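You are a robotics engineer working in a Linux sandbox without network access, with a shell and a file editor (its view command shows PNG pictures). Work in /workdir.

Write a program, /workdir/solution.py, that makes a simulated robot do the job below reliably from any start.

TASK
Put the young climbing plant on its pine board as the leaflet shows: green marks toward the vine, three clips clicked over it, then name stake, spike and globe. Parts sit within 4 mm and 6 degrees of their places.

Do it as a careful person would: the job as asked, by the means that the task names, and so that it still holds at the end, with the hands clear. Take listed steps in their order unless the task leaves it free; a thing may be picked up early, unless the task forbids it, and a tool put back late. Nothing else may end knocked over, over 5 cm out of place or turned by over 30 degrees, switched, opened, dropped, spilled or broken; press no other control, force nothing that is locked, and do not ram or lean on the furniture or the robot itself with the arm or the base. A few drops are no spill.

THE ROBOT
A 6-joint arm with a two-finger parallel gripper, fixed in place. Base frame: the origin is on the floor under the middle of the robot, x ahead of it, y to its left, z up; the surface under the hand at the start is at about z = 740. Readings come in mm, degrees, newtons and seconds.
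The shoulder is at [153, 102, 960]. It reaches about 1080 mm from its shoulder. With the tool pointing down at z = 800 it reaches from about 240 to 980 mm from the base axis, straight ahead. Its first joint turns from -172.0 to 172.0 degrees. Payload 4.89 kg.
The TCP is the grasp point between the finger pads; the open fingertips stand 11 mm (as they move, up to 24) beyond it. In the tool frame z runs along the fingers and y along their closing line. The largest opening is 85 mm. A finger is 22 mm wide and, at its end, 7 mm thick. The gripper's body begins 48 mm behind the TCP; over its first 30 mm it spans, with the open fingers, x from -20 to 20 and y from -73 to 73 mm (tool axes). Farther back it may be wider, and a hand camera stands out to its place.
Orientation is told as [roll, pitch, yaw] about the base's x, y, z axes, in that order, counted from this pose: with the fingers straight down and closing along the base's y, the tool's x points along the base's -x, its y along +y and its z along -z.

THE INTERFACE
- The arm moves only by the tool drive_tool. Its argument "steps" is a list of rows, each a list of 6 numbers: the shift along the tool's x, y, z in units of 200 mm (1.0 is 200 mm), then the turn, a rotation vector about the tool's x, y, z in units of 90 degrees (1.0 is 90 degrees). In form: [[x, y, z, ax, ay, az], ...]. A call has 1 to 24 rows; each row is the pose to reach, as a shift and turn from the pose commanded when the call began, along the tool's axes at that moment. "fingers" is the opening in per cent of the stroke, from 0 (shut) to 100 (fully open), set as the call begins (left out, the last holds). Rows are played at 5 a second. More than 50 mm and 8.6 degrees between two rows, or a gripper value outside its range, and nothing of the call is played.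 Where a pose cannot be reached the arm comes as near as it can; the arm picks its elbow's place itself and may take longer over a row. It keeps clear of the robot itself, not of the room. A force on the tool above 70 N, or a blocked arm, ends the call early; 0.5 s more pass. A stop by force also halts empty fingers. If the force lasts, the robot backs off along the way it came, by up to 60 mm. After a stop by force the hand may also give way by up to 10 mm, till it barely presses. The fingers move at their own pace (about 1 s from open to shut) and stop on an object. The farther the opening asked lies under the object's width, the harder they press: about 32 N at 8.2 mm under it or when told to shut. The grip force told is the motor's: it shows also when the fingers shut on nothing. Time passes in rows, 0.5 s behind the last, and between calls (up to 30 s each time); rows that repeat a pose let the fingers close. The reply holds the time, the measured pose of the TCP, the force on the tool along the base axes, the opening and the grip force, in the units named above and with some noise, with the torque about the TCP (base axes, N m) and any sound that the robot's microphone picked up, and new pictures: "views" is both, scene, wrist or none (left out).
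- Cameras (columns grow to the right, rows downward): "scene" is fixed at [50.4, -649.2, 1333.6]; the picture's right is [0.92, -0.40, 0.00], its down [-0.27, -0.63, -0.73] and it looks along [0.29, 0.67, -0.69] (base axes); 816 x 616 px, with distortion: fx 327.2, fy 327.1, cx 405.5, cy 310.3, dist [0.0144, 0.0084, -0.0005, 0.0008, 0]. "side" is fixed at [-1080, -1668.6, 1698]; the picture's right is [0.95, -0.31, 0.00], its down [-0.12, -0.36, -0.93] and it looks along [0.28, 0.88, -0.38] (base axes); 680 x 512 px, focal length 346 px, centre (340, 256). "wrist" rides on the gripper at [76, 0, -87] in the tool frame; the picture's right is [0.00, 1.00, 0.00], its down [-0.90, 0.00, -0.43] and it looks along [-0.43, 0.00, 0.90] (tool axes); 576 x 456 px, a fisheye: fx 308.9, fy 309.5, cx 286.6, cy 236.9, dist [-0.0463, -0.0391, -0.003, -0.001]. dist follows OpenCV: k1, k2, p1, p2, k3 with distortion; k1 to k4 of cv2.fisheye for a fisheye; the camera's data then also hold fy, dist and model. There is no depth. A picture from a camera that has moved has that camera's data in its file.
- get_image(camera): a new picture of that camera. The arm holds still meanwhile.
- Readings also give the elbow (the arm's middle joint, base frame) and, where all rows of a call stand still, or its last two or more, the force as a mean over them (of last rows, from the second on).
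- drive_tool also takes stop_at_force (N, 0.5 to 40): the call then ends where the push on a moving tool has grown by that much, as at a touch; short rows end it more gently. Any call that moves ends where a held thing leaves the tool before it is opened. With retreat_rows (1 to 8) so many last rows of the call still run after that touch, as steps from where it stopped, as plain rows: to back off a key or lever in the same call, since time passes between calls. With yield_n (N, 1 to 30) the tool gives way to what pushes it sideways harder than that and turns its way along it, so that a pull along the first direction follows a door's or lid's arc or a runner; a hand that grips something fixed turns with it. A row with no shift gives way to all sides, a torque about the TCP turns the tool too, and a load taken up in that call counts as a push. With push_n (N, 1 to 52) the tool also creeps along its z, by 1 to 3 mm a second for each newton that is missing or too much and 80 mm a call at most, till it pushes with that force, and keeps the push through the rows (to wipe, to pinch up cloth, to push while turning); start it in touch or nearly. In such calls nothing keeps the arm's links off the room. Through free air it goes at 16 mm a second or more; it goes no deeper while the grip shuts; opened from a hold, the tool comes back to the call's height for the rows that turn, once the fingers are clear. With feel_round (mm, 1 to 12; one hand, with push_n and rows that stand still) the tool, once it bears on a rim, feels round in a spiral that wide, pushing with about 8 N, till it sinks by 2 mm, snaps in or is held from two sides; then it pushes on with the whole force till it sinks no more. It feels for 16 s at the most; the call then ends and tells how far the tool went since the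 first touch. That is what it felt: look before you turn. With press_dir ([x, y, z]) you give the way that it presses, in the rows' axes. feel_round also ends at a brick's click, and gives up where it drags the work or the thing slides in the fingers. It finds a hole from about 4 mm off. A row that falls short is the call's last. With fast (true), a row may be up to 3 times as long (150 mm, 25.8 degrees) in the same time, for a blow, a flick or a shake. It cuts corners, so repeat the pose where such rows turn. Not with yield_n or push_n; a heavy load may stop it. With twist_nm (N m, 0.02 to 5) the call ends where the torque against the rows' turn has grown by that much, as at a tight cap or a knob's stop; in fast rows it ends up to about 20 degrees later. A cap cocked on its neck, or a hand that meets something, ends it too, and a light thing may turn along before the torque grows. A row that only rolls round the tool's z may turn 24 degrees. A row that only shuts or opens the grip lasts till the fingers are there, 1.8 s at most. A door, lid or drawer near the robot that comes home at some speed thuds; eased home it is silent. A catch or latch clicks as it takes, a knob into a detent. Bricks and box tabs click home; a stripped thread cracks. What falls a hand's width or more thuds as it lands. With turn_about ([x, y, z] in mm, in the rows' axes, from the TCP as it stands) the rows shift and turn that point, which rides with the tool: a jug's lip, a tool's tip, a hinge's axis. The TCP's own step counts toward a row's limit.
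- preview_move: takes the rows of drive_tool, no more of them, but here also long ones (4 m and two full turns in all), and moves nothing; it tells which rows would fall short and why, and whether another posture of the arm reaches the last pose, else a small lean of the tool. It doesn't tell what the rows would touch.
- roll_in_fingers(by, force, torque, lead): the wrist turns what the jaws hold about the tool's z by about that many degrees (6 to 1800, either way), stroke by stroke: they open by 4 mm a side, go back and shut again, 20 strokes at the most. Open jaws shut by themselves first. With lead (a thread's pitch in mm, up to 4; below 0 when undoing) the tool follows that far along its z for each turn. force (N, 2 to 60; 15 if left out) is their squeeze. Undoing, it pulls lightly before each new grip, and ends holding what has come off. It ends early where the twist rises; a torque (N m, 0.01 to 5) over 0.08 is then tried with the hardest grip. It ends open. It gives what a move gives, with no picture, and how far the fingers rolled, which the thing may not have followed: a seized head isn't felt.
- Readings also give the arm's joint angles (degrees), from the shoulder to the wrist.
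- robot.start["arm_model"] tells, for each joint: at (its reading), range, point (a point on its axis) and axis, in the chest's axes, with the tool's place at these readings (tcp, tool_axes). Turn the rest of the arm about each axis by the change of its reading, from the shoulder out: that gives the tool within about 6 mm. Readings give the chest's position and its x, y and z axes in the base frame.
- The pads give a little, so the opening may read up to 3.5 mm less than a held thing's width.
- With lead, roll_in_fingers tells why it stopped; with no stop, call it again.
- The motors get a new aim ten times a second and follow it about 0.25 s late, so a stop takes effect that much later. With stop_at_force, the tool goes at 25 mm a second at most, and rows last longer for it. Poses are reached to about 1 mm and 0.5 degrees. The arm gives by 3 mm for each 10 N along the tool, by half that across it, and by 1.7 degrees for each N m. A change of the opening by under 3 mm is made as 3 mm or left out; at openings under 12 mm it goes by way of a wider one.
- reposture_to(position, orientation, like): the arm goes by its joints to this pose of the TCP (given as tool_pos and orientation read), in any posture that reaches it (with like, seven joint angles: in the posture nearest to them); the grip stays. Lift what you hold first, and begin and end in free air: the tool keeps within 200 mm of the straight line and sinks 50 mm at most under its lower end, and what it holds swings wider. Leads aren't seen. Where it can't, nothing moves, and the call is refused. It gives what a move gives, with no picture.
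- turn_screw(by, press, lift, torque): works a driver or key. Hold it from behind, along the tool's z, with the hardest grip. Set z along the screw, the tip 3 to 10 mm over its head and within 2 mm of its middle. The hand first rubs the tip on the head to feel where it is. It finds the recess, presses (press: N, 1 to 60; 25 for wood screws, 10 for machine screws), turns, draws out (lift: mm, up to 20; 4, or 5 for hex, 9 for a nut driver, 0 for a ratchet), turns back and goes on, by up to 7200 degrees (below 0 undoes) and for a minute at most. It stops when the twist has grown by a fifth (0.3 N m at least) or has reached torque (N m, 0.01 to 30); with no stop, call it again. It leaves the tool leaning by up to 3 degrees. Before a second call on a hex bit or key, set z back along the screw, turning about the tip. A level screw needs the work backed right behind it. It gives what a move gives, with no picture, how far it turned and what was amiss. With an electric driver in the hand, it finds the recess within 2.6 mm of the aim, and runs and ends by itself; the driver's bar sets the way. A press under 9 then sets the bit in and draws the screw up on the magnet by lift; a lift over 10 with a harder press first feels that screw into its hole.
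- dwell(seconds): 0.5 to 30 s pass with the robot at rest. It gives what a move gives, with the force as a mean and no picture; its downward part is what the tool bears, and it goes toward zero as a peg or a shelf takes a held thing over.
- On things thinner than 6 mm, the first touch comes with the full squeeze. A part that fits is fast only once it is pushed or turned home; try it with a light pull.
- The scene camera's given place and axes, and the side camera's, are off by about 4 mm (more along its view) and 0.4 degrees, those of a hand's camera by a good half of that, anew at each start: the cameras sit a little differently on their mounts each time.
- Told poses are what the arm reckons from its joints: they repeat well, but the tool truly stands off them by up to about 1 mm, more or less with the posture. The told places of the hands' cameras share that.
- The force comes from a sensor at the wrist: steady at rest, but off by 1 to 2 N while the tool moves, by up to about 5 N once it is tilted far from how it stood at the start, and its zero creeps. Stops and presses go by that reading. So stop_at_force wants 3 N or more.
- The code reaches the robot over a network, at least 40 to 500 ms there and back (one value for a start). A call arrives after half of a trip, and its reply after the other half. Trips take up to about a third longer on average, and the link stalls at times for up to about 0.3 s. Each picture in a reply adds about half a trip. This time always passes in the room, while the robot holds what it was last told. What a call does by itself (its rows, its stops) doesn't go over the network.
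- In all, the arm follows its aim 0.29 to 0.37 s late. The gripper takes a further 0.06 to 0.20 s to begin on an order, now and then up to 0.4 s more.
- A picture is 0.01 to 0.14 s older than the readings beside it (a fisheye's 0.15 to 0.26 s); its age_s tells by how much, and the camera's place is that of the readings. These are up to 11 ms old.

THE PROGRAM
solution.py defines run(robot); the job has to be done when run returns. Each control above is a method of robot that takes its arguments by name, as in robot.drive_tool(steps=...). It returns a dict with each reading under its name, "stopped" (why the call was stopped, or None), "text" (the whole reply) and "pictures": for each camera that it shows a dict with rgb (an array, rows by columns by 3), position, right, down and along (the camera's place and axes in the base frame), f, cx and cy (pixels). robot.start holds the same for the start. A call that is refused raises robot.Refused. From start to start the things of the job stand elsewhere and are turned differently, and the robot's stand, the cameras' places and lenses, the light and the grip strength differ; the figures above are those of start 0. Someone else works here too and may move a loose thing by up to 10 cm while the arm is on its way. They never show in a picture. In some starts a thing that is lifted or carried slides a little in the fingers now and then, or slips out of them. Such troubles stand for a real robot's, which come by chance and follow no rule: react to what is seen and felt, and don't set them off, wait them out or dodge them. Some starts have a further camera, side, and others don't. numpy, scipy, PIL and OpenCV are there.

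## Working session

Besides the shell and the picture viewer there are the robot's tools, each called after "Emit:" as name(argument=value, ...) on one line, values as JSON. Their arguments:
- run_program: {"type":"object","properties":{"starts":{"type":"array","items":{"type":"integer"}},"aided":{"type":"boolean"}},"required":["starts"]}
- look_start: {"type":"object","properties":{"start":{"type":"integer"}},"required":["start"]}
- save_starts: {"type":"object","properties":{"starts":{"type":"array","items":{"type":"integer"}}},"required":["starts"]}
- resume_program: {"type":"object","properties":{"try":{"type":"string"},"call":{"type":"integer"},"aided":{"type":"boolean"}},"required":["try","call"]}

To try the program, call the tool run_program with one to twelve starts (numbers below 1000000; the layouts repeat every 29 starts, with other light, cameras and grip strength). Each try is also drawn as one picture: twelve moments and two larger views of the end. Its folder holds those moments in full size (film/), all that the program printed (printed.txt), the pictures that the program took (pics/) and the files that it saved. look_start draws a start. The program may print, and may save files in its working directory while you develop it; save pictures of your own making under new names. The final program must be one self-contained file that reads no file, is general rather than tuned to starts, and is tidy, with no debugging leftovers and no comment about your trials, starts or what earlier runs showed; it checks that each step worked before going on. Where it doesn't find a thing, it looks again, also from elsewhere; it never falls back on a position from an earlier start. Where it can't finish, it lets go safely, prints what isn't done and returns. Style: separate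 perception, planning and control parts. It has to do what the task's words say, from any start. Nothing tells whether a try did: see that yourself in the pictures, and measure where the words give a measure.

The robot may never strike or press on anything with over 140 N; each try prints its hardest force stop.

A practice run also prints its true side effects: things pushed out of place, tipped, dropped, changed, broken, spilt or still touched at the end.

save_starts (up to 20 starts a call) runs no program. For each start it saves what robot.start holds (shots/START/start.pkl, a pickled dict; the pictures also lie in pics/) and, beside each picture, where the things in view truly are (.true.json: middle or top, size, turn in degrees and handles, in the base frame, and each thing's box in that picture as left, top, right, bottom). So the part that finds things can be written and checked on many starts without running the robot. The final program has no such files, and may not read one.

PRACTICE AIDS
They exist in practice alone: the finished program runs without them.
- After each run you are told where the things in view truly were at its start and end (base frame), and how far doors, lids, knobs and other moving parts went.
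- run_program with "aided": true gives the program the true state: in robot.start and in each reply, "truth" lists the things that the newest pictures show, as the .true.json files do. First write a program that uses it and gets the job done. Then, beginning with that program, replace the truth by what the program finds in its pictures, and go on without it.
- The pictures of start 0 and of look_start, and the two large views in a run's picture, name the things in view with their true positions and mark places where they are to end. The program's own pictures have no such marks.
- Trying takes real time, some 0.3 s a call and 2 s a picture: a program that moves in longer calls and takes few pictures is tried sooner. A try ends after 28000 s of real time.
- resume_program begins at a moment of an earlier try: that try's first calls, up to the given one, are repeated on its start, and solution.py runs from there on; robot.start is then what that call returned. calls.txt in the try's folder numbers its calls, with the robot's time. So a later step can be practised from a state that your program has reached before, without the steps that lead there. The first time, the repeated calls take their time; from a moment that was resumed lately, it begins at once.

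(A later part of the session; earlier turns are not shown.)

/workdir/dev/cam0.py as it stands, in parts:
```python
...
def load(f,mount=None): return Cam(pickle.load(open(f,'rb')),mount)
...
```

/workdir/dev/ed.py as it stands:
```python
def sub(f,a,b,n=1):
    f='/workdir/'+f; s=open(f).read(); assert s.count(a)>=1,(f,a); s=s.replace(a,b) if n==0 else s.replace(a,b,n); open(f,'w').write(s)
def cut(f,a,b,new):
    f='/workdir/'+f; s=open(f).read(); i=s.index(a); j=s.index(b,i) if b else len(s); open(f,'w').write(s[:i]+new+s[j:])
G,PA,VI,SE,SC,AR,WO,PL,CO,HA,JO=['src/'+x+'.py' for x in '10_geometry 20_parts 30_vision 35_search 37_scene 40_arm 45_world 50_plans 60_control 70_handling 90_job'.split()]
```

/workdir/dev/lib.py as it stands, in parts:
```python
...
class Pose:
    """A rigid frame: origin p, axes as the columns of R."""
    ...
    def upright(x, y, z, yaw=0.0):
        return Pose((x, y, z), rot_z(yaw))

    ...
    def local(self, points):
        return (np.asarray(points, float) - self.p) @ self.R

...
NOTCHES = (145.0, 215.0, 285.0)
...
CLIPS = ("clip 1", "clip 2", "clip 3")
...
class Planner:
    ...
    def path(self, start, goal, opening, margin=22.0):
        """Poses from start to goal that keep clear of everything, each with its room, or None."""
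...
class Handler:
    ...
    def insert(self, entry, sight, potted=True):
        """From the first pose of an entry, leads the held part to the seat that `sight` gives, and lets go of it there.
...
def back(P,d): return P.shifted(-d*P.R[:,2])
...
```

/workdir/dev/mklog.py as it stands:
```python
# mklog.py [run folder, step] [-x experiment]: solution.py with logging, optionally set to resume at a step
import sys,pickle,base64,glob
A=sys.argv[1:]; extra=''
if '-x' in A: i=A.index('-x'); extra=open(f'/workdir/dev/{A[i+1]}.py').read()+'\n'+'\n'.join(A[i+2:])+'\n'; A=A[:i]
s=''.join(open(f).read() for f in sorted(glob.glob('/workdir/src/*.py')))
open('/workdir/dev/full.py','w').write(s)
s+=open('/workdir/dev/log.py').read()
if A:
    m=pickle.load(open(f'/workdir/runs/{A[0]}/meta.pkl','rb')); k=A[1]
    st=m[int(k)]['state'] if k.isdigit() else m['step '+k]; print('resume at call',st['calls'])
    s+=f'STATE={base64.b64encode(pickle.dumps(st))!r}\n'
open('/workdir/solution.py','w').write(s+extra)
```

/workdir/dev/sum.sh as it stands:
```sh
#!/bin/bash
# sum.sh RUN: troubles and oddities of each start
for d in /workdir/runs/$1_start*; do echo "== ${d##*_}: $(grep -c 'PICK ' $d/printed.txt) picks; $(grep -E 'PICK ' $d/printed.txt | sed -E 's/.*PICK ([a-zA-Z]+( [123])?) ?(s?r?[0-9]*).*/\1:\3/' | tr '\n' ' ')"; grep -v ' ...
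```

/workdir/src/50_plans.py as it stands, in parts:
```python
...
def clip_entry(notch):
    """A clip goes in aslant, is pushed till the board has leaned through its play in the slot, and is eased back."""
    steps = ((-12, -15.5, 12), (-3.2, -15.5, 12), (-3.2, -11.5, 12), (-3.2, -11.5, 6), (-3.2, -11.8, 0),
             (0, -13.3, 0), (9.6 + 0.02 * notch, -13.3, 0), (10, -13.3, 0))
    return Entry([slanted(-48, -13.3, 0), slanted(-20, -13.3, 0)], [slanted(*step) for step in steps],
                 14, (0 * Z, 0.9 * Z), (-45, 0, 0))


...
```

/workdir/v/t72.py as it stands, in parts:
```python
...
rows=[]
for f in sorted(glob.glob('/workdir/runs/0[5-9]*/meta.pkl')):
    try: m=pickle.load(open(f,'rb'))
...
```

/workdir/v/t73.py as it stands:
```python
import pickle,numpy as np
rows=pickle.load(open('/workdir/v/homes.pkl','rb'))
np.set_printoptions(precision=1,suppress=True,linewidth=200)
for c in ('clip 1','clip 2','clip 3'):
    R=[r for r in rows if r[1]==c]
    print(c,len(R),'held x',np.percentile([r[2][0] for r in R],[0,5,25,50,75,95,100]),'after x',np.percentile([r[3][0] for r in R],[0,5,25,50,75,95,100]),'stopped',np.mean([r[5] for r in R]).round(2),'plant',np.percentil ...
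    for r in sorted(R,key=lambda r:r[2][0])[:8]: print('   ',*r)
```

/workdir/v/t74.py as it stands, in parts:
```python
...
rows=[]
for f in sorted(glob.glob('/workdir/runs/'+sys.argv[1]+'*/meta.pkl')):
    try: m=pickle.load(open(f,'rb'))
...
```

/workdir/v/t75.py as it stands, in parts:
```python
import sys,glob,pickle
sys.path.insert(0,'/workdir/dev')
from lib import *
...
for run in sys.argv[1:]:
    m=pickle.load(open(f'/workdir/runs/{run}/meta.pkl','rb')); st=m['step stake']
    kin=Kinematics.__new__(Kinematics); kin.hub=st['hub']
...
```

Emit:
run_program(starts=[1003,1005,1012,1013,170,171,172,173,174,175,176,177], aided=true)

```text
start 1003: the program ran to its end; ended at 776 s after 343 calls; force stops 0; side effects: none; picture: runs/092_start1003/film.png
truly, at the start (base frame, mm): filled nursery pot middle [456.0, 501.0, 811.0], turned -43.0 degrees; notched pine board middle [197.0, 533.0, 767.0], turned 47.0 degrees; young climbing plant middle [270.0, 668.0, 918.0], turned -43.0 degrees; white name stake middle [617.0, 161.0, 797.0], turned -43.0 degrees; clay watering spike middle [590.0, 411.0, 788.0], turned 123.0 degrees; blue watering globe middle [723.0, 190.0, 797.0], turned 47.0 degrees; green vine clip middle [267.0, 539.0, 756.0], turned -121.0 degrees; green vine clip middle [308.0, 532.0, 756.0], turned 44.0 degrees; green vine clip middle [594.0, 76.0, 753.0], turned 138.0 degrees
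truly, at the end (base frame, mm): filled nursery pot middle [455.0, 502.0, 811.0], turned 62.0 degrees; notched pine board middle [428.0, 516.0, 979.0], turned 61.0 degrees; young climbing plant middle [461.0, 499.0, 980.0], turned 62.0 degrees; white name stake middle [462.0, 445.0, 868.0], turned 62.0 degrees; clay watering spike middle [501.0, 531.0, 843.0], turned -158.0 degrees; blue watering globe middle [500.0, 532.0, 892.0], turned 178.0 degrees; green vine clip middle [439.0, 510.0, 924.0], turned 61.0 degrees; green vine clip middle [439.0, 510.0, 994.0], turned 61.0 degrees; green vine clip middle [439.0, 510.0, 1064.0], turned 61.0 degrees
insert<seat F [ 0.6 -1.1 -0.6] w 47.5 g 15.5 p [509.2, 521.3, 943.1] 
[339 765s]  move line<insert<seat F [-0.2 -1.1  0.9] w 47.5 g 15.4 p [509.4, 521.5, 919.8] stopped in row 9: the force on the tool changed by as much as was aske
[340 767s]  move grip<release<insert F [-0.1 -1.4  0.6] w 56.4 g 0.1 p [509.4, 521.5, 919.8] 
[342 769s] track pot ok 0.93/48 e[-1.2 -0.2 -0. ] y0.5 t0/0 sits<seat
[342 769s] track spike ok 1.0/34 e[-0.3 -0.6 -1.4] y0.0 t0/0 sits<seat
[342 769s] track globe ok 0.9/122 e[-1.5  1.1 -0.8] y0.0 t4/0 sits<seat
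[342 769s] SITS globe True [1.3 3.6]
[343 776s] END cpu 124

start 1005: the program ran to its end; ended at 851 s after 376 calls; force stops 0; side effects: none; picture: runs/092_start1005/film.png
truly, at the start (base frame, mm): filled nursery pot middle [774.0, -58.0, 811.0], turned -149.0 degrees; notched pine board middle [446.0, 9.0, 767.0], turned 44.0 degrees; young climbing plant middle [524.0, 141.0, 918.0], turned -46.0 degrees; white name stake middle [851.0, -379.0, 797.0], turned -46.0 degrees; clay watering spike middle [777.0, -235.0, 788.0], turned -34.0 degrees; blue watering globe middle [966.0, -230.0, 797.0], turned 145.0 degrees; green vine clip middle [837.0, -470.0, 754.0], turned -117.0 degrees; green vine clip middle [695.0, -205.0, 756.0], turned 21.0 degrees; green vine clip middle [617.0, -206.0, 756.0], turned 85.0 degrees; staking kit board middle [672.0, -65.0, 761.0], turned -46.0 degrees
truly, at the end (base frame, mm): filled nursery pot middle [775.0, -54.0, 811.0], turned -3.0 degrees; notched pine board middle [777.0, -24.0, 979.0], turned -3.0 degrees; young climbing plant middle [774.0, -61.0, 980.0], turned -2.0 degrees; white name stake middle [727.0, -84.0, 868.0], turned -3.0 degrees; clay watering spike middle [821.0, -83.0, 843.0], turned 63.0 degrees; blue watering globe middle [821.0, -83.0, 892.0], turned -149.0 degrees; green vine clip middle [776.0, -37.0, 1064.0], turned -3.0 degrees; green vine clip middle [776.0, -37.0, 924.0], turned -3.0 degrees; green vine clip middle [776.0, -37.0, 994.0], turned -3.0 degrees
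e<insert<seat F [-1.6 -1.9  0. ] w 47.6 g 16.4 p [816.6, -93.6, 945.9] 
[372 841s]  move line<insert<seat F [-1.7 -1.7  2.1] w 47.6 g 16.0 p [816.5, -93.4, 921.8] stopped in row 8: the force on the tool changed by as much as was aske
[373 843s]  move grip<release<insert F [-1.7 -1.8  1.1] w 56.6 g 0.1 p [816.5, -93.4, 921.8] 
[375 845s] track pot ok 0.97/58 e[0.4 1.7 0.8] y0.5 t0/0 sits<seat
[375 845s] track spike ok 1.0/44 e[ 0.2 -0.4 -0.8] y0.0 t1/0 sits<seat
[375 845s] track globe ok 0.85/117 e[ 1.2  2.4 -0.7] y0.0 t3/0 sits<seat
[375 845s] SITS globe True [0.6 3.2]
[376 851s] END cpu 118

start 1012: the program ran to its end; ended at 742 s after 367 calls; force stops 0; side effects: none; picture: runs/092_start1012/film.png
truly, at the start (base frame, mm): filled nursery pot middle [583.0, -202.0, 811.0], turned 138.0 degrees; notched pine board middle [415.0, 42.0, 767.0], turned 2.0 degrees; young climbing plant middle [561.0, 87.0, 918.0], turned -88.0 degrees; white name stake middle [452.0, -517.0, 797.0], turned -88.0 degrees; clay watering spike middle [572.0, -396.0, 788.0], turned 4.0 degrees; blue watering globe middle [527.0, -568.0, 797.0], turned 133.0 degrees; green vine clip middle [446.0, -422.0, 756.0], turned -81.0 degrees; green vine clip middle [490.0, -368.0, 756.0], turned 27.0 degrees; green vine clip middle [407.0, -547.0, 756.0], turned -168.0 degrees; staking kit board middle [532.0, -164.0, 761.0], turned -88.0 degrees
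truly, at the end (base frame, mm): filled nursery pot middle [617.0, -205.0, 811.0], turned -22.0 degrees; notched pine board middle [629.0, -177.0, 979.0], turned -21.0 degrees; young climbing plant middle [614.0, -213.0, 980.0], turned -21.0 degrees; white name stake middle [562.0, -219.0, 868.0], turned -21.0 degrees; clay watering spike middle [651.0, -248.0, 843.0], turned 116.0 degrees; blue watering globe middle [652.0, -248.0, 892.0], turned -119.0 degrees; green vine clip middle [624.0, -189.0, 994.0], turned -21.0 degrees; green vine clip middle [624.0, -189.0, 924.0], turned -21.0 degrees; green vine clip middle [624.0, -189.0, 1064.0], turned -21.0 degrees
truly, parts that move: mailer right front ear turns from 90 (shut) to 0 (open) degrees: -0 at the start, -0 to -0 on the way, -0 at the end; mailer right inner wall turns from 90 (shut) to 0 (open) degrees: 0 at the start, 0 to 0 on the way, 0 at the end; mailer right outer wall turns from 90 (shut) to 0 (open) degrees: -0 at the start, -0 to -0 on the way, -0 at the end; mailer front wall turns from 90 (shut) to 0 (open) degrees: 0 at the start, 0 to 0 on the way, 0 at the end; mailer left front ear turns from 90 (shut) to 0 (open) degrees: -0 at the start, -0 to -0 on the way, -0 at the end; mailer left inner wall turns from 90 (shut) to 0 (open) degrees: 0 at the start, 0 to 0 on the way, 0 at the end; mailer left outer wall turns from 90 (shut) to 0 (open) degrees: -0 at the start, -0 to -0 on the way, -0 at the end
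nsert<seat F [ 1.5 -0.9 -3.6] w 47.6 g 15.8 p [643.6, -255.9, 945.0] 
[363 734s]  move line<insert<seat F [ 1.7 -1.  -1.7] w 47.6 g 15.8 p [644.2, -255.9, 920.9] stopped in row 8: the force on the tool changed by as much as was aske
[364 735s]  move grip<release<insert F [ 1.8 -0.7 -2.2] w 56.4 g 0.0 p [644.2, -255.9, 920.9] 
[366 737s] track pot ok 0.98/46 e[0.9 1.2 0.3] y1.5 t0/0 sits<seat
[366 737s] track spike ok 0.91/33 e[ 0.7  0.9 -0.9] y0.0 t0/0 sits<seat
[366 737s] track globe ok 0.8/114 e[ 1.7  2.2 -0.8] y0.0 t2/0 sits<seat
[366 737s] SITS globe True [0.9 2.4]
[367 742s] END cpu 129

start 1013: the program ran to its end; ended at 837 s after 383 calls; force stops 0; side effects: none; picture: runs/092_start1013/film.png
truly, at the start (base frame, mm): filled nursery pot middle [760.0, 1.0, 811.0], turned -127.0 degrees; notched pine board middle [496.0, 23.0, 767.0], turned 45.0 degrees; young climbing plant middle [572.0, 157.0, 918.0], turned -45.0 degrees; white name stake middle [907.0, -358.0, 797.0], turned -45.0 degrees; clay watering spike middle [908.0, -110.0, 788.0], turned -72.0 degrees; blue watering globe middle [897.0, -227.0, 797.0], turned 168.0 degrees; green vine clip middle [793.0, -256.0, 756.0], turned -103.0 degrees; green vine clip middle [601.0, -155.0, 755.0], turned -72.0 degrees; green vine clip middle [794.0, -156.0, 756.0], turned -48.0 degrees
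truly, at the end (base frame, mm): filled nursery pot middle [760.0, 7.0, 811.0], turned 4.0 degrees; notched pine board middle [758.0, 36.0, 979.0], turned 4.0 degrees; young climbing plant middle [760.0, -1.0, 980.0], turned 5.0 degrees; white name stake middle [716.0, -30.0, 868.0], turned 4.0 degrees; clay watering spike middle [808.0, -19.0, 843.0], turned -13.0 degrees; blue watering globe middle [809.0, -19.0, 892.0], turned -89.0 degrees; green vine clip middle [759.0, 23.0, 994.0], turned 4.0 degrees; green vine clip middle [759.0, 23.0, 1064.0], turned 4.0 degrees; green vine clip middle [759.0, 23.0, 924.0], turned 4.0 degrees
nsert<seat F [-0.9  0.3  0. ] w 47.6 g 13.9 p [804.2, -29.8, 944.8] 
[379 827s]  move line<insert<seat F [-0.6  0.4  1.3] w 47.6 g 13.6 p [804.6, -29.3, 923.2] stopped in row 8: the force on the tool changed by as much as was aske
[380 828s]  move grip<release<insert F [-0.5  0.3  0.7] w 56.4 g 0.2 p [804.6, -29.3, 923.2] 
[382 831s] track pot ok 0.93/58 e[-0.7  1.   0.3] y1.1 t0/0 sits<seat
[382 831s] track spike ok 1.0/41 e[ 0.8  2.5 -1.7] y0.0 t0/0 sits<seat
[382 831s] track globe ok 0.95/118 e[ 0.6  3.2 -1.2] y0.0 t1/0 sits<seat
[382 831s] SITS globe True [1.1 1.2]
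[383 837s] END cpu 128

start 170: the program ran to its end; ended at 879 s after 382 calls; force stops 0; side effects: none; picture: runs/092_start170/film.png
truly, at the start (base frame, mm): filled nursery pot middle [746.0, -59.0, 811.0], turned -17.0 degrees; notched pine board middle [459.0, 8.0, 767.0], turned 44.0 degrees; young climbing plant middle [538.0, 139.0, 918.0], turned -46.0 degrees; white name stake middle [859.0, -384.0, 797.0], turned -46.0 degrees; clay watering spike middle [595.0, -185.0, 788.0], turned 149.0 degrees; blue watering globe middle [971.0, -240.0, 797.0], turned -70.0 degrees; green vine clip middle [638.0, -230.0, 756.0], turned 37.0 degrees; green vine clip middle [864.0, -453.0, 756.0], turned -126.0 degrees; green vine clip middle [930.0, -177.0, 756.0], turned 92.0 degrees; staking kit board middle [683.0, -67.0, 761.0], turned -46.0 degrees
truly, at the end (base frame, mm): filled nursery pot middle [748.0, -60.0, 811.0], turned -2.0 degrees; notched pine board middle [750.0, -30.0, 979.0], turned -2.0 degrees; young climbing plant middle [748.0, -68.0, 980.0], turned -2.0 degrees; white name stake middle [699.0, -90.0, 868.0], turned -2.0 degrees; clay watering spike middle [795.0, -89.0, 843.0], turned -73.0 degrees; blue watering globe middle [795.0, -88.0, 892.0], turned -2.0 degrees; green vine clip middle [749.0, -43.0, 1064.0], turned -2.0 degrees; green vine clip middle [749.0, -43.0, 994.0], turned -2.0 degrees; green vine clip middle [749.0, -43.0, 924.0], turned -2.0 degrees
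nsert<seat F [-2.3 -2.3 -1.2] w 47.7 g 22.2 p [790.4, -99.6, 943.8] 
[378 867s]  move line<insert<seat F [-1.6 -1.9  0.6] w 47.7 g 21.9 p [789.8, -98.7, 920.7] stopped in row 8: the force on the tool changed by as much as was aske
[379 869s]  move grip<release<insert F [-1.9 -2.2 -0.4] w 56.2 g 0.0 p [789.8, -98.7, 920.7] 
[381 872s] track pot ok 0.94/50 e[-0.3  1.3  0.2] y0.6 t0/0 sits<seat
[381 872s] track spike ok 1.0/34 e[-0.2  0.8 -1.7] y0.0 t1/0 sits<seat
[381 872s] track globe ok 0.83/114 e[ 1.   1.8 -1. ] y0.0 t2/0 sits<seat
[381 872s] SITS globe True [1.1 2.5]
[382 878s] END cpu 136

start 171: the program ran to its end; ended at 768 s after 374 calls; force stops 0; side effects: none; picture: runs/092_start171/film.png
truly, at the start (base frame, mm): filled nursery pot middle [583.0, -202.0, 811.0], turned 138.0 degrees; notched pine board middle [415.0, 42.0, 767.0], turned 2.0 degrees; young climbing plant middle [561.0, 87.0, 918.0], turned -88.0 degrees; white name stake middle [452.0, -517.0, 797.0], turned -88.0 degrees; clay watering spike middle [572.0, -396.0, 788.0], turned 4.0 degrees; blue watering globe middle [527.0, -568.0, 797.0], turned 133.0 degrees; green vine clip middle [446.0, -422.0, 756.0], turned -81.0 degrees; green vine clip middle [490.0, -368.0, 756.0], turned 27.0 degrees; green vine clip middle [407.0, -547.0, 756.0], turned -168.0 degrees; staking kit board middle [532.0, -164.0, 761.0], turned -88.0 degrees; staking leaflet middle [878.0, -340.0, 873.0], turned -106.0 degrees
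truly, at the end (base frame, mm): filled nursery pot middle [619.0, -202.0, 811.0], turned -22.0 degrees; notched pine board middle [629.0, -174.0, 979.0], turned -22.0 degrees; young climbing plant middle [616.0, -208.0, 980.0], turned -21.0 degrees; white name stake middle [563.0, -215.0, 868.0], turned -21.0 degrees; clay watering spike middle [653.0, -245.0, 843.0], turned 118.0 degrees; blue watering globe middle [654.0, -245.0, 892.0], turned -119.0 degrees; green vine clip middle [624.0, -186.0, 924.0], turned -22.0 degrees; green vine clip middle [624.0, -186.0, 994.0], turned -22.0 degrees; green vine clip middle [624.0, -186.0, 1064.0], turned -22.0 degrees
ine<insert<seat F [0.9 2.8 1.3] w 47.5 g 18.5 p [644.6, -254.3, 944.5] 
[370 759s]  move line<insert<seat F [0.9 2.1 1.7] w 47.5 g 18.9 p [644.6, -254.5, 920.7] stopped in row 9: the force on the tool changed by as much as was aske
[371 761s]  move grip<release<insert F [0.5 2.2 0.5] w 56.4 g 0.0 p [644.6, -254.5, 920.7] 
[373 763s] track pot ok 0.94/53 e[ 0.9  1.3 -0.4] y0.6 t0/0 sits<seat
[373 763s] track spike ok 0.94/32 e[ 0.7  0.4 -1.7] y0.0 t0/0 sits<seat
[373 763s] track globe ok 0.83/116 e[ 1.9  1.9 -1.7] y0.0 t3/0 sits<seat
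[373 763s] SITS globe True [1.  2.8]
[374 768s] END cpu 138

start 172: the program ran to its end; ended at 748 s after 341 calls; force stops 0; side effects: none; picture: runs/092_start172/film.png
truly, at the start (base frame, mm): filled nursery pot middle [760.0, 1.0, 811.0], turned -127.0 degrees; notched pine board middle [496.0, 23.0, 767.0], turned 45.0 degrees; young climbing plant middle [572.0, 157.0, 918.0], turned -45.0 degrees; white name stake middle [907.0, -358.0, 797.0], turned -45.0 degrees; clay watering spike middle [908.0, -110.0, 788.0], turned -72.0 degrees; blue watering globe middle [897.0, -227.0, 797.0], turned 168.0 degrees; green vine clip middle [793.0, -256.0, 756.0], turned -103.0 degrees; green vine clip middle [601.0, -155.0, 755.0], turned -72.0 degrees; green vine clip middle [794.0, -156.0, 756.0], turned -48.0 degrees; staking kit board middle [723.0, -46.0, 761.0], turned -45.0 degrees
truly, at the end (base frame, mm): filled nursery pot middle [760.0, 5.0, 811.0], turned 4.0 degrees; notched pine board middle [758.0, 35.0, 979.0], turned 4.0 degrees; young climbing plant middle [761.0, -3.0, 980.0], turned 4.0 degrees; white name stake middle [716.0, -31.0, 868.0], turned 3.0 degrees; clay watering spike middle [809.0, -20.0, 843.0], turned -12.0 degrees; blue watering globe middle [809.0, -20.0, 892.0], turned -88.0 degrees; green vine clip middle [759.0, 22.0, 1064.0], turned 4.0 degrees; green vine clip middle [759.0, 22.0, 994.0], turned 4.0 degrees; green vine clip middle [759.0, 22.0, 924.0], turned 4.0 degrees
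insert<seat F [-3.6 -0.2  1.3] w 47.7 g 17.7 p [806.7, -27.3, 924.9] stopped in row 8: the force on the tool changed by as much as was aske
[338 739s]  move grip<release<insert F [-3.4 -0.5  0.7] w 56.2 g 0.0 p [806.6, -27.3, 924.9] 
[340 741s] track pot ok 0.8/66 e[ 0.2  1.5 -0.2] y0.9 t0/0 sits<seat
[340 741s] track spike ok 0.8/44 e[ 0.7  1.  -1.5] y0.0 t1/0 sits<seat
[340 741s] track globe ok 0.84/116 e[ 1.6  3.8 -1.2] y0.0 t3/0 sits<seat
[340 741s] SITS globe True [0.8 3.3]
[341 748s]  move rise<stand_clear F [ 0.4  0.2 -0.3] w 56.2 g 0.1 p [616.8, -61.7, 1260.2] 
[341 748s] END cpu 125

start 173: the program ran to its end; ended at 882 s after 369 calls; force stops 0; side effects: none; picture: runs/092_start173/film.png
truly, at the start (base frame, mm): filled nursery pot middle [595.0, 246.0, 811.0], turned 28.0 degrees; notched pine board middle [332.0, 262.0, 767.0], turned 45.0 degrees; young climbing plant middle [409.0, 395.0, 918.0], turned -45.0 degrees; white name stake middle [741.0, -122.0, 797.0], turned -45.0 degrees; clay watering spike middle [671.0, -4.0, 788.0], turned 36.0 degrees; blue watering globe middle [862.0, -11.0, 797.0], turned 81.0 degrees; green vine clip middle [794.0, -136.0, 756.0], turned -164.0 degrees; green vine clip middle [752.0, 120.0, 756.0], turned -105.0 degrees; green vine clip middle [624.0, 79.0, 756.0], turned 57.0 degrees; staking kit board middle [559.0, 191.0, 761.0], turned -45.0 degrees
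truly, at the end (base frame, mm): filled nursery pot middle [591.0, 249.0, 811.0], turned 25.0 degrees; notched pine board middle [578.0, 276.0, 979.0], turned 26.0 degrees; young climbing plant middle [595.0, 242.0, 980.0], turned 26.0 degrees; white name stake middle [563.0, 200.0, 868.0], turned 25.0 degrees; clay watering spike middle [646.0, 244.0, 843.0], turned 164.0 degrees; blue watering globe middle [647.0, 245.0, 892.0], turned -169.0 degrees; green vine clip middle [584.0, 265.0, 1064.0], turned 26.0 degrees; green vine clip middle [584.0, 265.0, 994.0], turned 26.0 degrees; green vine clip middle [584.0, 265.0, 924.0], turned 26.0 degrees
truly, parts that move: mailer front wall turns from 90 (shut) to 0 (open) degrees: 0 at the start, 0 to 0 on the way, 0 at the end
sert<seat F [ 2.3  1.5 -2. ] w 47.6 g 22.2 p [646.7, 234.9, 920.8] stopped in row 9: the force on the tool changed by as much as was aske
[366 873s]  move grip<release<insert F [ 2.3  1.5 -2.9] w 56.4 g 0.0 p [646.7, 234.9, 920.8] 
[368 876s] track pot ok 0.94/51 e[ 0.2  2.1 -0. ] y0.2 t0/0 sits<seat
[368 876s] track spike ok 0.94/36 e[ 0.2  1.5 -1.2] y0.0 t0/0 sits<seat
[368 876s] track globe ok 0.88/116 e[-0.5  3.2 -0.8] y0.0 t3/0 sits<seat
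[368 876s] SITS globe True [0.9 2.8]
[369 882s]  move rise<stand_clear F [-0.1  0.4 -0.2] w 56.4 g 0.2 p [597.5, 165.0, 1259.7] 
[369 882s] END cpu 126

start 174: the program ran to its end; ended at 795 s after 394 calls; force stops 0; side effects: none; picture: runs/092_start174/film.png
truly, at the start (base frame, mm): filled nursery pot middle [581.0, -280.0, 811.0], turned -91.0 degrees; notched pine board middle [431.0, -66.0, 767.0], turned -1.0 degrees; young climbing plant middle [580.0, -30.0, 918.0], turned -91.0 degrees; white name stake middle [435.0, -627.0, 797.0], turned -91.0 degrees; clay watering spike middle [668.0, -480.0, 788.0], turned 149.0 degrees; blue watering globe middle [529.0, -553.0, 797.0], turned -31.0 degrees; green vine clip middle [478.0, -397.0, 756.0], turned -158.0 degrees; green vine clip middle [482.0, -483.0, 756.0], turned -44.0 degrees; green vine clip middle [366.0, -449.0, 754.0], turned -92.0 degrees; staking kit board middle [536.0, -279.0, 761.0], turned -91.0 degrees
truly, at the end (base frame, mm): filled nursery pot middle [584.0, -278.0, 811.0], turned -30.0 degrees; notched pine board middle [599.0, -252.0, 979.0], turned -30.0 degrees; young climbing plant middle [580.0, -285.0, 980.0], turned -30.0 degrees; white name stake middle [527.0, -283.0, 868.0], turned -30.0 degrees; clay watering spike middle [611.0, -326.0, 843.0], turned -138.0 degrees; blue watering globe middle [612.0, -326.0, 892.0], turned 69.0 degrees; green vine clip middle [593.0, -263.0, 924.0], turned -30.0 degrees; green vine clip middle [593.0, -263.0, 994.0], turned -30.0 degrees; green vine clip middle [593.0, -263.0, 1064.0], turned -30.0 degrees
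truly, parts that move: mailer right front ear turns from 90 (shut) to 0 (open) degrees: -0 at the start, -0 to -0 on the way, -0 at the end; mailer front wall turns from 90 (shut) to 0 (open) degrees: 0 at the start, 0 to 0 on the way, 0 at the end; mailer right outer wall turns from 90 (shut) to 0 (open) degrees: -0 at the start, -0 to -0 on the way, -0 at the end; mailer right inner wall turns from 90 (shut) to 0 (open) degrees: 0 at the start, 0 to 0 on the way, 0 at the end; mailer left front ear turns from 90 (shut) to 0 (open) degrees: -0 at the start, -0 to -0 on the way, -0 at the end; mailer left inner wall turns from 90 (shut) to 0 (open) degrees: 0 at the start, 0 to 0 on the way, 0 at the end; mailer left outer wall turns from 90 (shut) to 0 (open) degrees: -0 at the start, -0 to -0 on the way, -0 at the end
nsert<seat F [ 2.2 -2.2 -1.2] w 47.6 g 11.8 p [601.6, -333.7, 945.7] 
[390 786s]  move line<insert<seat F [ 2.4 -1.9  0.5] w 47.6 g 11.7 p [602.0, -333.1, 921.4] stopped in row 8: the force on the tool changed by as much as was aske
[391 788s]  move grip<release<insert F [ 2.1 -1.8 -0.2] w 56.8 g 0.0 p [602.0, -333.1, 921.4] 
[393 790s] track pot ok 0.93/53 e[0.8 1.1 0.8] y0.3 t0/0 sits<seat
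[393 790s] track spike ok 1.0/36 e[ 0.8  0.7 -0.6] y0.0 t0/0 sits<seat
[393 790s] track globe ok 0.85/119 e[ 1.9  1.9 -0.4] y0.0 t3/0 sits<seat
[393 790s] SITS globe True [0.9 2.6]
[394 795s] END cpu 128

start 175: the program ran to its end; ended at 744 s after 358 calls; force stops 0; side effects: none; picture: runs/092_start175/film.png
truly, at the start (base frame, mm): filled nursery pot middle [784.0, 34.0, 811.0], turned 38.0 degrees; notched pine board middle [480.0, 125.0, 767.0], turned 44.0 degrees; young climbing plant middle [559.0, 256.0, 918.0], turned -46.0 degrees; white name stake middle [883.0, -265.0, 797.0], turned -46.0 degrees; clay watering spike middle [833.0, -85.0, 788.0], turned -22.0 degrees; blue watering globe middle [978.0, -77.0, 797.0], turned -19.0 degrees; green vine clip middle [619.0, -83.0, 756.0], turned -108.0 degrees; green vine clip middle [889.0, -312.0, 756.0], turned 103.0 degrees; green vine clip middle [879.0, -123.0, 756.0], turned -48.0 degrees
truly, at the end (base frame, mm): filled nursery pot middle [784.0, 38.0, 811.0], turned 12.0 degrees; notched pine board middle [777.0, 67.0, 979.0], turned 12.0 degrees; young climbing plant middle [786.0, 31.0, 980.0], turned 13.0 degrees; white name stake middle [746.0, -4.0, 868.0], turned 12.0 degrees; clay watering spike middle [837.0, 22.0, 843.0], turned 11.0 degrees; blue watering globe middle [837.0, 22.0, 892.0], turned 48.0 degrees; green vine clip middle [780.0, 55.0, 924.0], turned 12.0 degrees; green vine clip middle [780.0, 55.0, 1064.0], turned 12.0 degrees; green vine clip middle [780.0, 55.0, 994.0], turned 12.0 degrees
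e line<insert<seat F [-0.5  0.5 -1.7] w 47.6 g 10.1 p [835.3, 10.3, 946.4] 
[354 734s]  move line<insert<seat F [-0.1  0.5  0.4] w 47.6 g 11.7 p [834.9, 10.1, 922.0] stopped in row 8: the force on the tool changed by as much as was aske
[355 736s]  move grip<release<insert F [-0.3  0.4 -0.5] w 56.8 g 0.0 p [834.9, 10.1, 922.0] 
[357 738s] track pot ok 0.97/58 e[0.6 1.9 1. ] y0.6 t0/0 sits<seat
[357 738s] track spike ok 0.95/41 e[ 0.3  0.4 -0.4] y0.0 t0/0 sits<seat
[357 738s] track globe ok 0.74/118 e[0.9 2.3 0.2] y0.0 t2/0 sits<seat
[357 738s] SITS globe True [0.9 2. ]
[358 744s] END cpu 115

start 176: the program ran to its end; ended at 955 s after 404 calls; force stops 0; side effects: none; picture: runs/092_start176/film.png
truly, at the start (base frame, mm): filled nursery pot middle [774.0, -78.0, 811.0], turned -164.0 degrees; notched pine board middle [433.0, 13.0, 767.0], turned 45.0 degrees; young climbing plant middle [510.0, 146.0, 918.0], turned -45.0 degrees; white name stake middle [838.0, -373.0, 797.0], turned -45.0 degrees; clay watering spike middle [585.0, -175.0, 788.0], turned 84.0 degrees; blue watering globe middle [896.0, -190.0, 797.0], turned 61.0 degrees; green vine clip middle [790.0, -277.0, 756.0], turned 67.0 degrees; green vine clip middle [814.0, -414.0, 756.0], turned 107.0 degrees; green vine clip middle [734.0, -355.0, 756.0], turned 28.0 degrees; staking kit board middle [658.0, -59.0, 761.0], turned -45.0 degrees
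truly, at the end (base frame, mm): filled nursery pot middle [775.0, -73.0, 811.0], turned -3.0 degrees; notched pine board middle [776.0, -43.0, 979.0], turned -2.0 degrees; young climbing plant middle [775.0, -81.0, 980.0], turned -2.0 degrees; white name stake middle [727.0, -104.0, 868.0], turned -3.0 degrees; clay watering spike middle [821.0, -103.0, 843.0], turned -147.0 degrees; blue watering globe middle [821.0, -102.0, 892.0], turned 98.0 degrees; green vine clip middle [776.0, -56.0, 924.0], turned -2.0 degrees; green vine clip middle [776.0, -56.0, 1064.0], turned -2.0 degrees; green vine clip middle [776.0, -56.0, 994.0], turned -2.0 degrees
sert<seat F [ 1.8 -1.3 -2.1] w 47.5 g 14.6 p [816.9, -113.0, 920.7] stopped in row 8: the force on the tool changed by as much as was aske
[401 947s]  move grip<release<insert F [ 1.8 -1.5 -3.5] w 56.4 g 0.1 p [816.9, -113.0, 920.7] 
[403 950s] track pot ok 0.96/52 e[0.5 1.1 0.2] y1.0 t0/0 sits<seat
[403 950s] track spike ok 0.91/34 e[ 0.7  0.8 -1. ] y0.0 t0/0 sits<seat
[403 950s] track globe ok 0.93/115 e[ 1.7  2.7 -0.6] y0.0 t3/0 sits<seat
[403 950s] SITS globe True [0.9 3.2]
[404 955s]  move rise<stand_clear F [ 1.4  0.6 -0.6] w 56.4 g 0.1 p [607.2, -125.2, 1260.0] 
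[404 955s] END cpu 132

start 177: the program ran to its end; ended at 830 s after 375 calls; force stops 0; side effects: none; picture: runs/092_start177/film.png
truly, at the start (base frame, mm): filled nursery pot middle [750.0, -71.0, 811.0], turned -47.0 degrees; notched pine board middle [494.0, -23.0, 767.0], turned 43.0 degrees; young climbing plant middle [575.0, 107.0, 918.0], turned -47.0 degrees; white name stake middle [889.0, -421.0, 797.0], turned -47.0 degrees; clay watering spike middle [724.0, -247.0, 788.0], turned -77.0 degrees; blue watering globe middle [1012.0, -259.0, 797.0], turned -60.0 degrees; green vine clip middle [834.0, -290.0, 756.0], turned 177.0 degrees; green vine clip middle [826.0, -434.0, 756.0], turned 152.0 degrees; green vine clip middle [857.0, -125.0, 756.0], turned 171.0 degrees; staking kit board middle [717.0, -102.0, 761.0], turned -47.0 degrees
truly, at the end (base frame, mm): filled nursery pot middle [751.0, -67.0, 811.0], turned -2.0 degrees; notched pine board middle [752.0, -38.0, 979.0], turned -2.0 degrees; young climbing plant middle [750.0, -75.0, 980.0], turned -1.0 degrees; white name stake middle [703.0, -99.0, 868.0], turned -1.0 degrees; clay watering spike middle [798.0, -96.0, 843.0], turned 25.0 degrees; blue watering globe middle [798.0, -96.0, 892.0], turned -6.0 degrees; green vine clip middle [751.0, -50.0, 994.0], turned -2.0 degrees; green vine clip middle [751.0, -51.0, 1064.0], turned -2.0 degrees; green vine clip middle [751.0, -50.0, 924.0], turned -2.0 degrees
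t<seat F [-0.9  1.4 -0.3] w 47.6 g 10.7 p [794.0, -106.9, 943.7] 
[371 819s]  move line<insert<seat F [-1.3  1.7  0.9] w 47.6 g 10.5 p [793.6, -106.8, 919.7] stopped in row 8: the force on the tool changed by as much as was aske
[372 821s]  move grip<release<insert F [-1.   2.   0.9] w 56.8 g 0.1 p [793.6, -106.8, 919.7] 
[374 823s] track pot ok 0.94/56 e[-0.2 -0.1 -0.8] y1.7 t0/0 sits<seat
[374 823s] track spike ok 0.98/42 e[-0.3 -0.5 -1.8] y0.0 t1/0 sits<seat
[374 823s] track globe ok 0.65/116 e[ 0.9  1.4 -1.5] y0.0 t2/0 sits<seat
[374 823s] SITS globe True [0.7 2.4]
[375 829s] END cpu 115
```

```bash
cd /workdir; bash dev/sum.sh 092 | cut -c1-260; sed -i "s#runs/0\[5-9\]\*/meta#runs/'+sys.argv[1]+'*/meta#" v/t72.py; python3 v/t72.py 092 | head -18; python3 v/t73.py | grep "^clip"; grep -h -A4 "is_home<insert" runs/092*/printed.txt | grep "track.*is_home" | awk '{print $4,$5,$6,$7}' | awk -F'[ /]' '{print $1,$2,$3}' | sort | awk '{k=$1" "$2; if(!(k in m)||$3<m[k])m[k]=$3; n[k]++} END{for(k in m)print k,n[k],"min",m[k]}'
```

```text
== start1003: 9 picks; clip 2:s38 board:8 plant:0 clip 1:1 clip 2:0 clip 3:3 stake:0 spike:0 globe:0 
== start1005: 11 picks; clip 1:s1 clip 2:s1 board:0 plant:0 clip 1:0 clip 2:0 clip 3:s36 clip 3:0 stake 1: spike:0 globe:0 
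== start1012: 10 picks; clip 1:s1 board:0 plant:0 clip 1:0 clip 2:0 clip 3:s31 clip 3:0 stake:0 spike:0 globe:0 
== start1013: 12 picks; clip 3:s0 board:0 board:0 plant:0 clip 1:0 clip 2:0 FAILED: clip 2:0 clip 3:0 stake 1: spike:0 globe:0 
board: it slipped out of the fingers
== start170: 11 picks; clip 1:s5 clip 3:s1 board:0 plant:0 clip 1:0 clip 2:s63 clip 2:0 clip 3:0 stake 1: spike:0 globe:0 
== start171: 9 picks; board:0 plant:0 clip 1:0 clip 2:s1 clip 2:0 clip 3:0 stake:0 spike:0 globe:0 
== start172: 9 picks; clip 3:s26 board:0 plant:0 clip 1:0 clip 2:0 clip 3:0 stake 1: spike:0 globe:0 
== start173: 11 picks; clip 1:s1 clip 2:s27 board:0 plant:0 clip 1:0 clip 2:0 clip 3:s35 clip 3:0 stake 1: spike:0 globe:0 
== start174: 13 picks; clip 1:s0 clip 2:s21 board:0 plant:0 clip 1:0 clip 2:0 FAILED: clip 2:0 clip 3:s0 clip 3:0 stake:0 spike:0 globe:0 
== start175: 10 picks; clip 3:s0 board:0 plant:0 clip 1:0 clip 2:0 clip 3:s26 clip 3:0 stake 1: spike:0 globe:0 
== start176: 12 picks; clip 1:s1 board:0 board:0 plant:0 clip 1:0 clip 2:s1 clip 2:0 clip 3:s1 clip 3:0 stake 1: spike:0 globe:0 
board: it slipped out of the fingers
== start177: 11 picks; clip 1:s8 clip 2:s0 board:0 plant:0 clip 1:0 clip 2:0 clip 3:s0 clip 3:0 stake 1: spike:0 globe:0 
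36
held [[-4.  -1.  -1.  -1.  88. ]
 [-3.4 -1.  -0.3 -1.  89.4]
 [-3.1 -0.7  0.   0.  90. ]
 [-1.  -0.2  0.   0.  90. ]
 [-0.   0.5  1.   1.  91. ]
 [ 1.1  0.9  1.   1.  91. ]
 [ 1.3  1.2  1.   1.  91. ]]
after [[-3.2 -1.2  0.  -1.  89. ]
 [-3.2 -1.   0.  -1.  89. ]
 [-3.1 -0.6  0.  -0.5 89. ]
 [-1.4 -0.   0.   0.  89. ]
 [-0.9  0.5  0.   1.  90. ]
 [-0.8  0.7  0.   1.  90. ]
 [-0.6  0.8  0.   1.  90. ]]
stopped 0.08333333333333333
092_start1012 clip 1 [-3.2 -0.1  0.   0.  90. ] [-3.2 -0.1  0.   0.  89. ] [-42.2   0.2   0. ] False 147
092_start171 clip 1 [-3.2 -0.1  1.   0.  90. ] [-3.2 -0.1  0.   0.  89. ] [-39.9   0.    1. ] False 144
clip 1 12 held x [-4.  -3.5 -3.1 -3.1 -3.  -2.6 -2.5] after x [-3.2 -3.2 -3.1 -3.  -3.  -2.6 -2.5] stopped 0.17 plant [-42.2 -41.2 -41.1 -40.6 -39.9]
clip 2 12 held x [-1.5 -1.4 -1.  -1.  -0.9 -0.7 -0.4] after x [-2.2 -2.1 -1.4 -1.  -1.  -0.9 -0.9] stopped 0.0 plant [-42.1 -41.3 -41.1 -41.  -39.9]
clip 3 12 held x [-2.  -2.  -0.5 -0.   0.1  1.1  1.3] after x [-2.3 -2.1 -1.5 -1.  -1.  -0.7 -0.6] stopped 0.08 plant [-41.1 -40.3 -40.1 -39.9 -38.1]
board ok 37 min 0.69
pot ok 37 min 0.83
```

```bash
cd /workdir && cat > v/t76.py <<'E'
import sys,glob,pickle,re
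sys.path.insert(0,'/workdir/dev')
from lib import *
np.set_printoptions(precision=1,suppress=True,linewidth=200)
for pat in sys.argv[1:]:
  rows={c:[] for c in CLIPS}
  for f in sorted(glob.glob('/workdir/runs/'+pat+'*/meta.pkl')):
    try: m=pickle.load(open(f,'rb'))
    except Exception: continue
    ks=sorted(k for k in m if isinstance(k,int))
    for p,a,b in zip(ks,ks[1:],ks[2:]):
        v=m[a]
        if not v['where'].startswith('is_home') or not m[b]['where'].startswith('sits') or not v['truth']: continue
        name=v['state']['held']; out=[]; P0=None
        for T in (m[p]['truth'],v['truth'],m[b]['truth']):
            B=[t for t in T if 'pine' in t['name']]; C=[t for t in T if 'clip' in t['name']]; P=[t for t in T if 'nursery' in t['name']]
            if not(B and C and P): break
            F=Pose.upright(*B[0]['centre'],B[0]['yaw']+90); z=NOTCHES[CLIPS.index(name)]-200
            lean=-F.local(P[0]['centre'])[0]-30; P0=P0 or P[0]['centre']
            c=min(C,key=lambda t:np.linalg.norm(F.local(t['centre'])-(-13,0,z)))
            out+=[lean,F.local(c['centre'])[0]+13-lean*z/183,(F.R.T@np.subtract(P[0]['centre'],P0))[0]]
        else: rows[name].append(out)
  for c,R in rows.items():
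    R=np.array(R); print(pat,c,len(R),'[lean,clip,potslide] before/held/after mean',R.mean(0)[[0,3,4,5,6,7,8]],'sd',R.std(0)[[0,3,4,5,6,7,8]],'min clip',R[:,[4,7]].min(0))
E
python3 v/t76.py '08[3-7]' 092
```

```text
08[3-7] clip 1 48 [lean,clip,potslide] before/held/after mean [ 0.   3.5 -1.4  1.1  2.8 -1.4  1.2] sd [0.6 0.5 0.3 0.9 0.9 0.4 0.9] min clip [-2.3 -2.6]
08[3-7] clip 2 49 [lean,clip,potslide] before/held/after mean [ 0.1  3.1 -1.3  0.1  0.7 -1.2  0. ] sd [1.2 1.3 0.6 0.2 1.6 0.5 0.1] min clip [-2.8 -2.6]
08[3-7] clip 3 48 [lean,clip,potslide] before/held/after mean [ 0.   2.4 -1.3  0.  -0.7 -1.   0. ] sd [0.7 1.  0.7 0.2 0.5 0.7 0.2] min clip [-3.4 -3.1]
092 clip 1 12 [lean,clip,potslide] before/held/after mean [-0.2  3.  -2.2  3.6  2.8 -2.1  3.6] sd [0.3 0.4 0.4 1.  0.5 0.3 1. ] min clip [-3.1 -2.5]
092 clip 2 12 [lean,clip,potslide] before/held/after mean [-0.6  3.4 -1.3  0.   2.2 -1.4  0. ] sd [0.5 0.4 0.2 0.  1.3 0.4 0. ] min clip [-1.9 -2.5]
092 clip 3 12 [lean,clip,potslide] before/held/after mean [-0.3  2.1 -1.2  0.  -0.1 -1.2  0. ] sd [0.7 0.8 0.9 0.  1.4 0.8 0. ] min clip [-3. -3.]
```

```bash
cd /workdir/dev && cat > /tmp/e.py <<'E'
from ed import *
sub(PL,'''is pushed till the board has leaned through its play in the slot, and is eased back."""''','''and is pushed on till the board has leaned through its play in the slot."""''')
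sub(PL,'''"""A clip goes in aslant, and is''','''"""A clip goes in aslant and is''')
sub(PL,"(0, -13.3, 0), (9.6 + 0.02 * notch, -13.3, 0), (10, -13.3, 0))","(0, -13.3, 0), (6.7, -13.3, 0), (8 + 0.021 * notch, -13.3, 0))")
E
PYTHONPATH=. python3 /tmp/e.py; cd /workdir; grep -n -A7 "^def clip_entry" src/50_plans.py; bash dev/mk.sh; python3 dev/mklog.py
```

```text
166:def clip_entry(notch):
167-    """A clip goes in aslant and is pushed on till the board has leaned through its play in the slot."""
168-    steps = ((-12, -15.5, 12), (-3.2, -15.5, 12), (-3.2, -11.5, 12), (-3.2, -11.5, 6), (-3.2, -11.8, 0),
169-             (0, -13.3, 0), (6.7, -13.3, 0), (8 + 0.021 * notch, -13.3, 0))
170-    return Entry([slanted(-48, -13.3, 0), slanted(-20, -13.3, 0)], [slanted(*step) for step in steps],
171-                 14, (0 * Z, 0.9 * Z), (-45, 0, 0))
172-
173-
```

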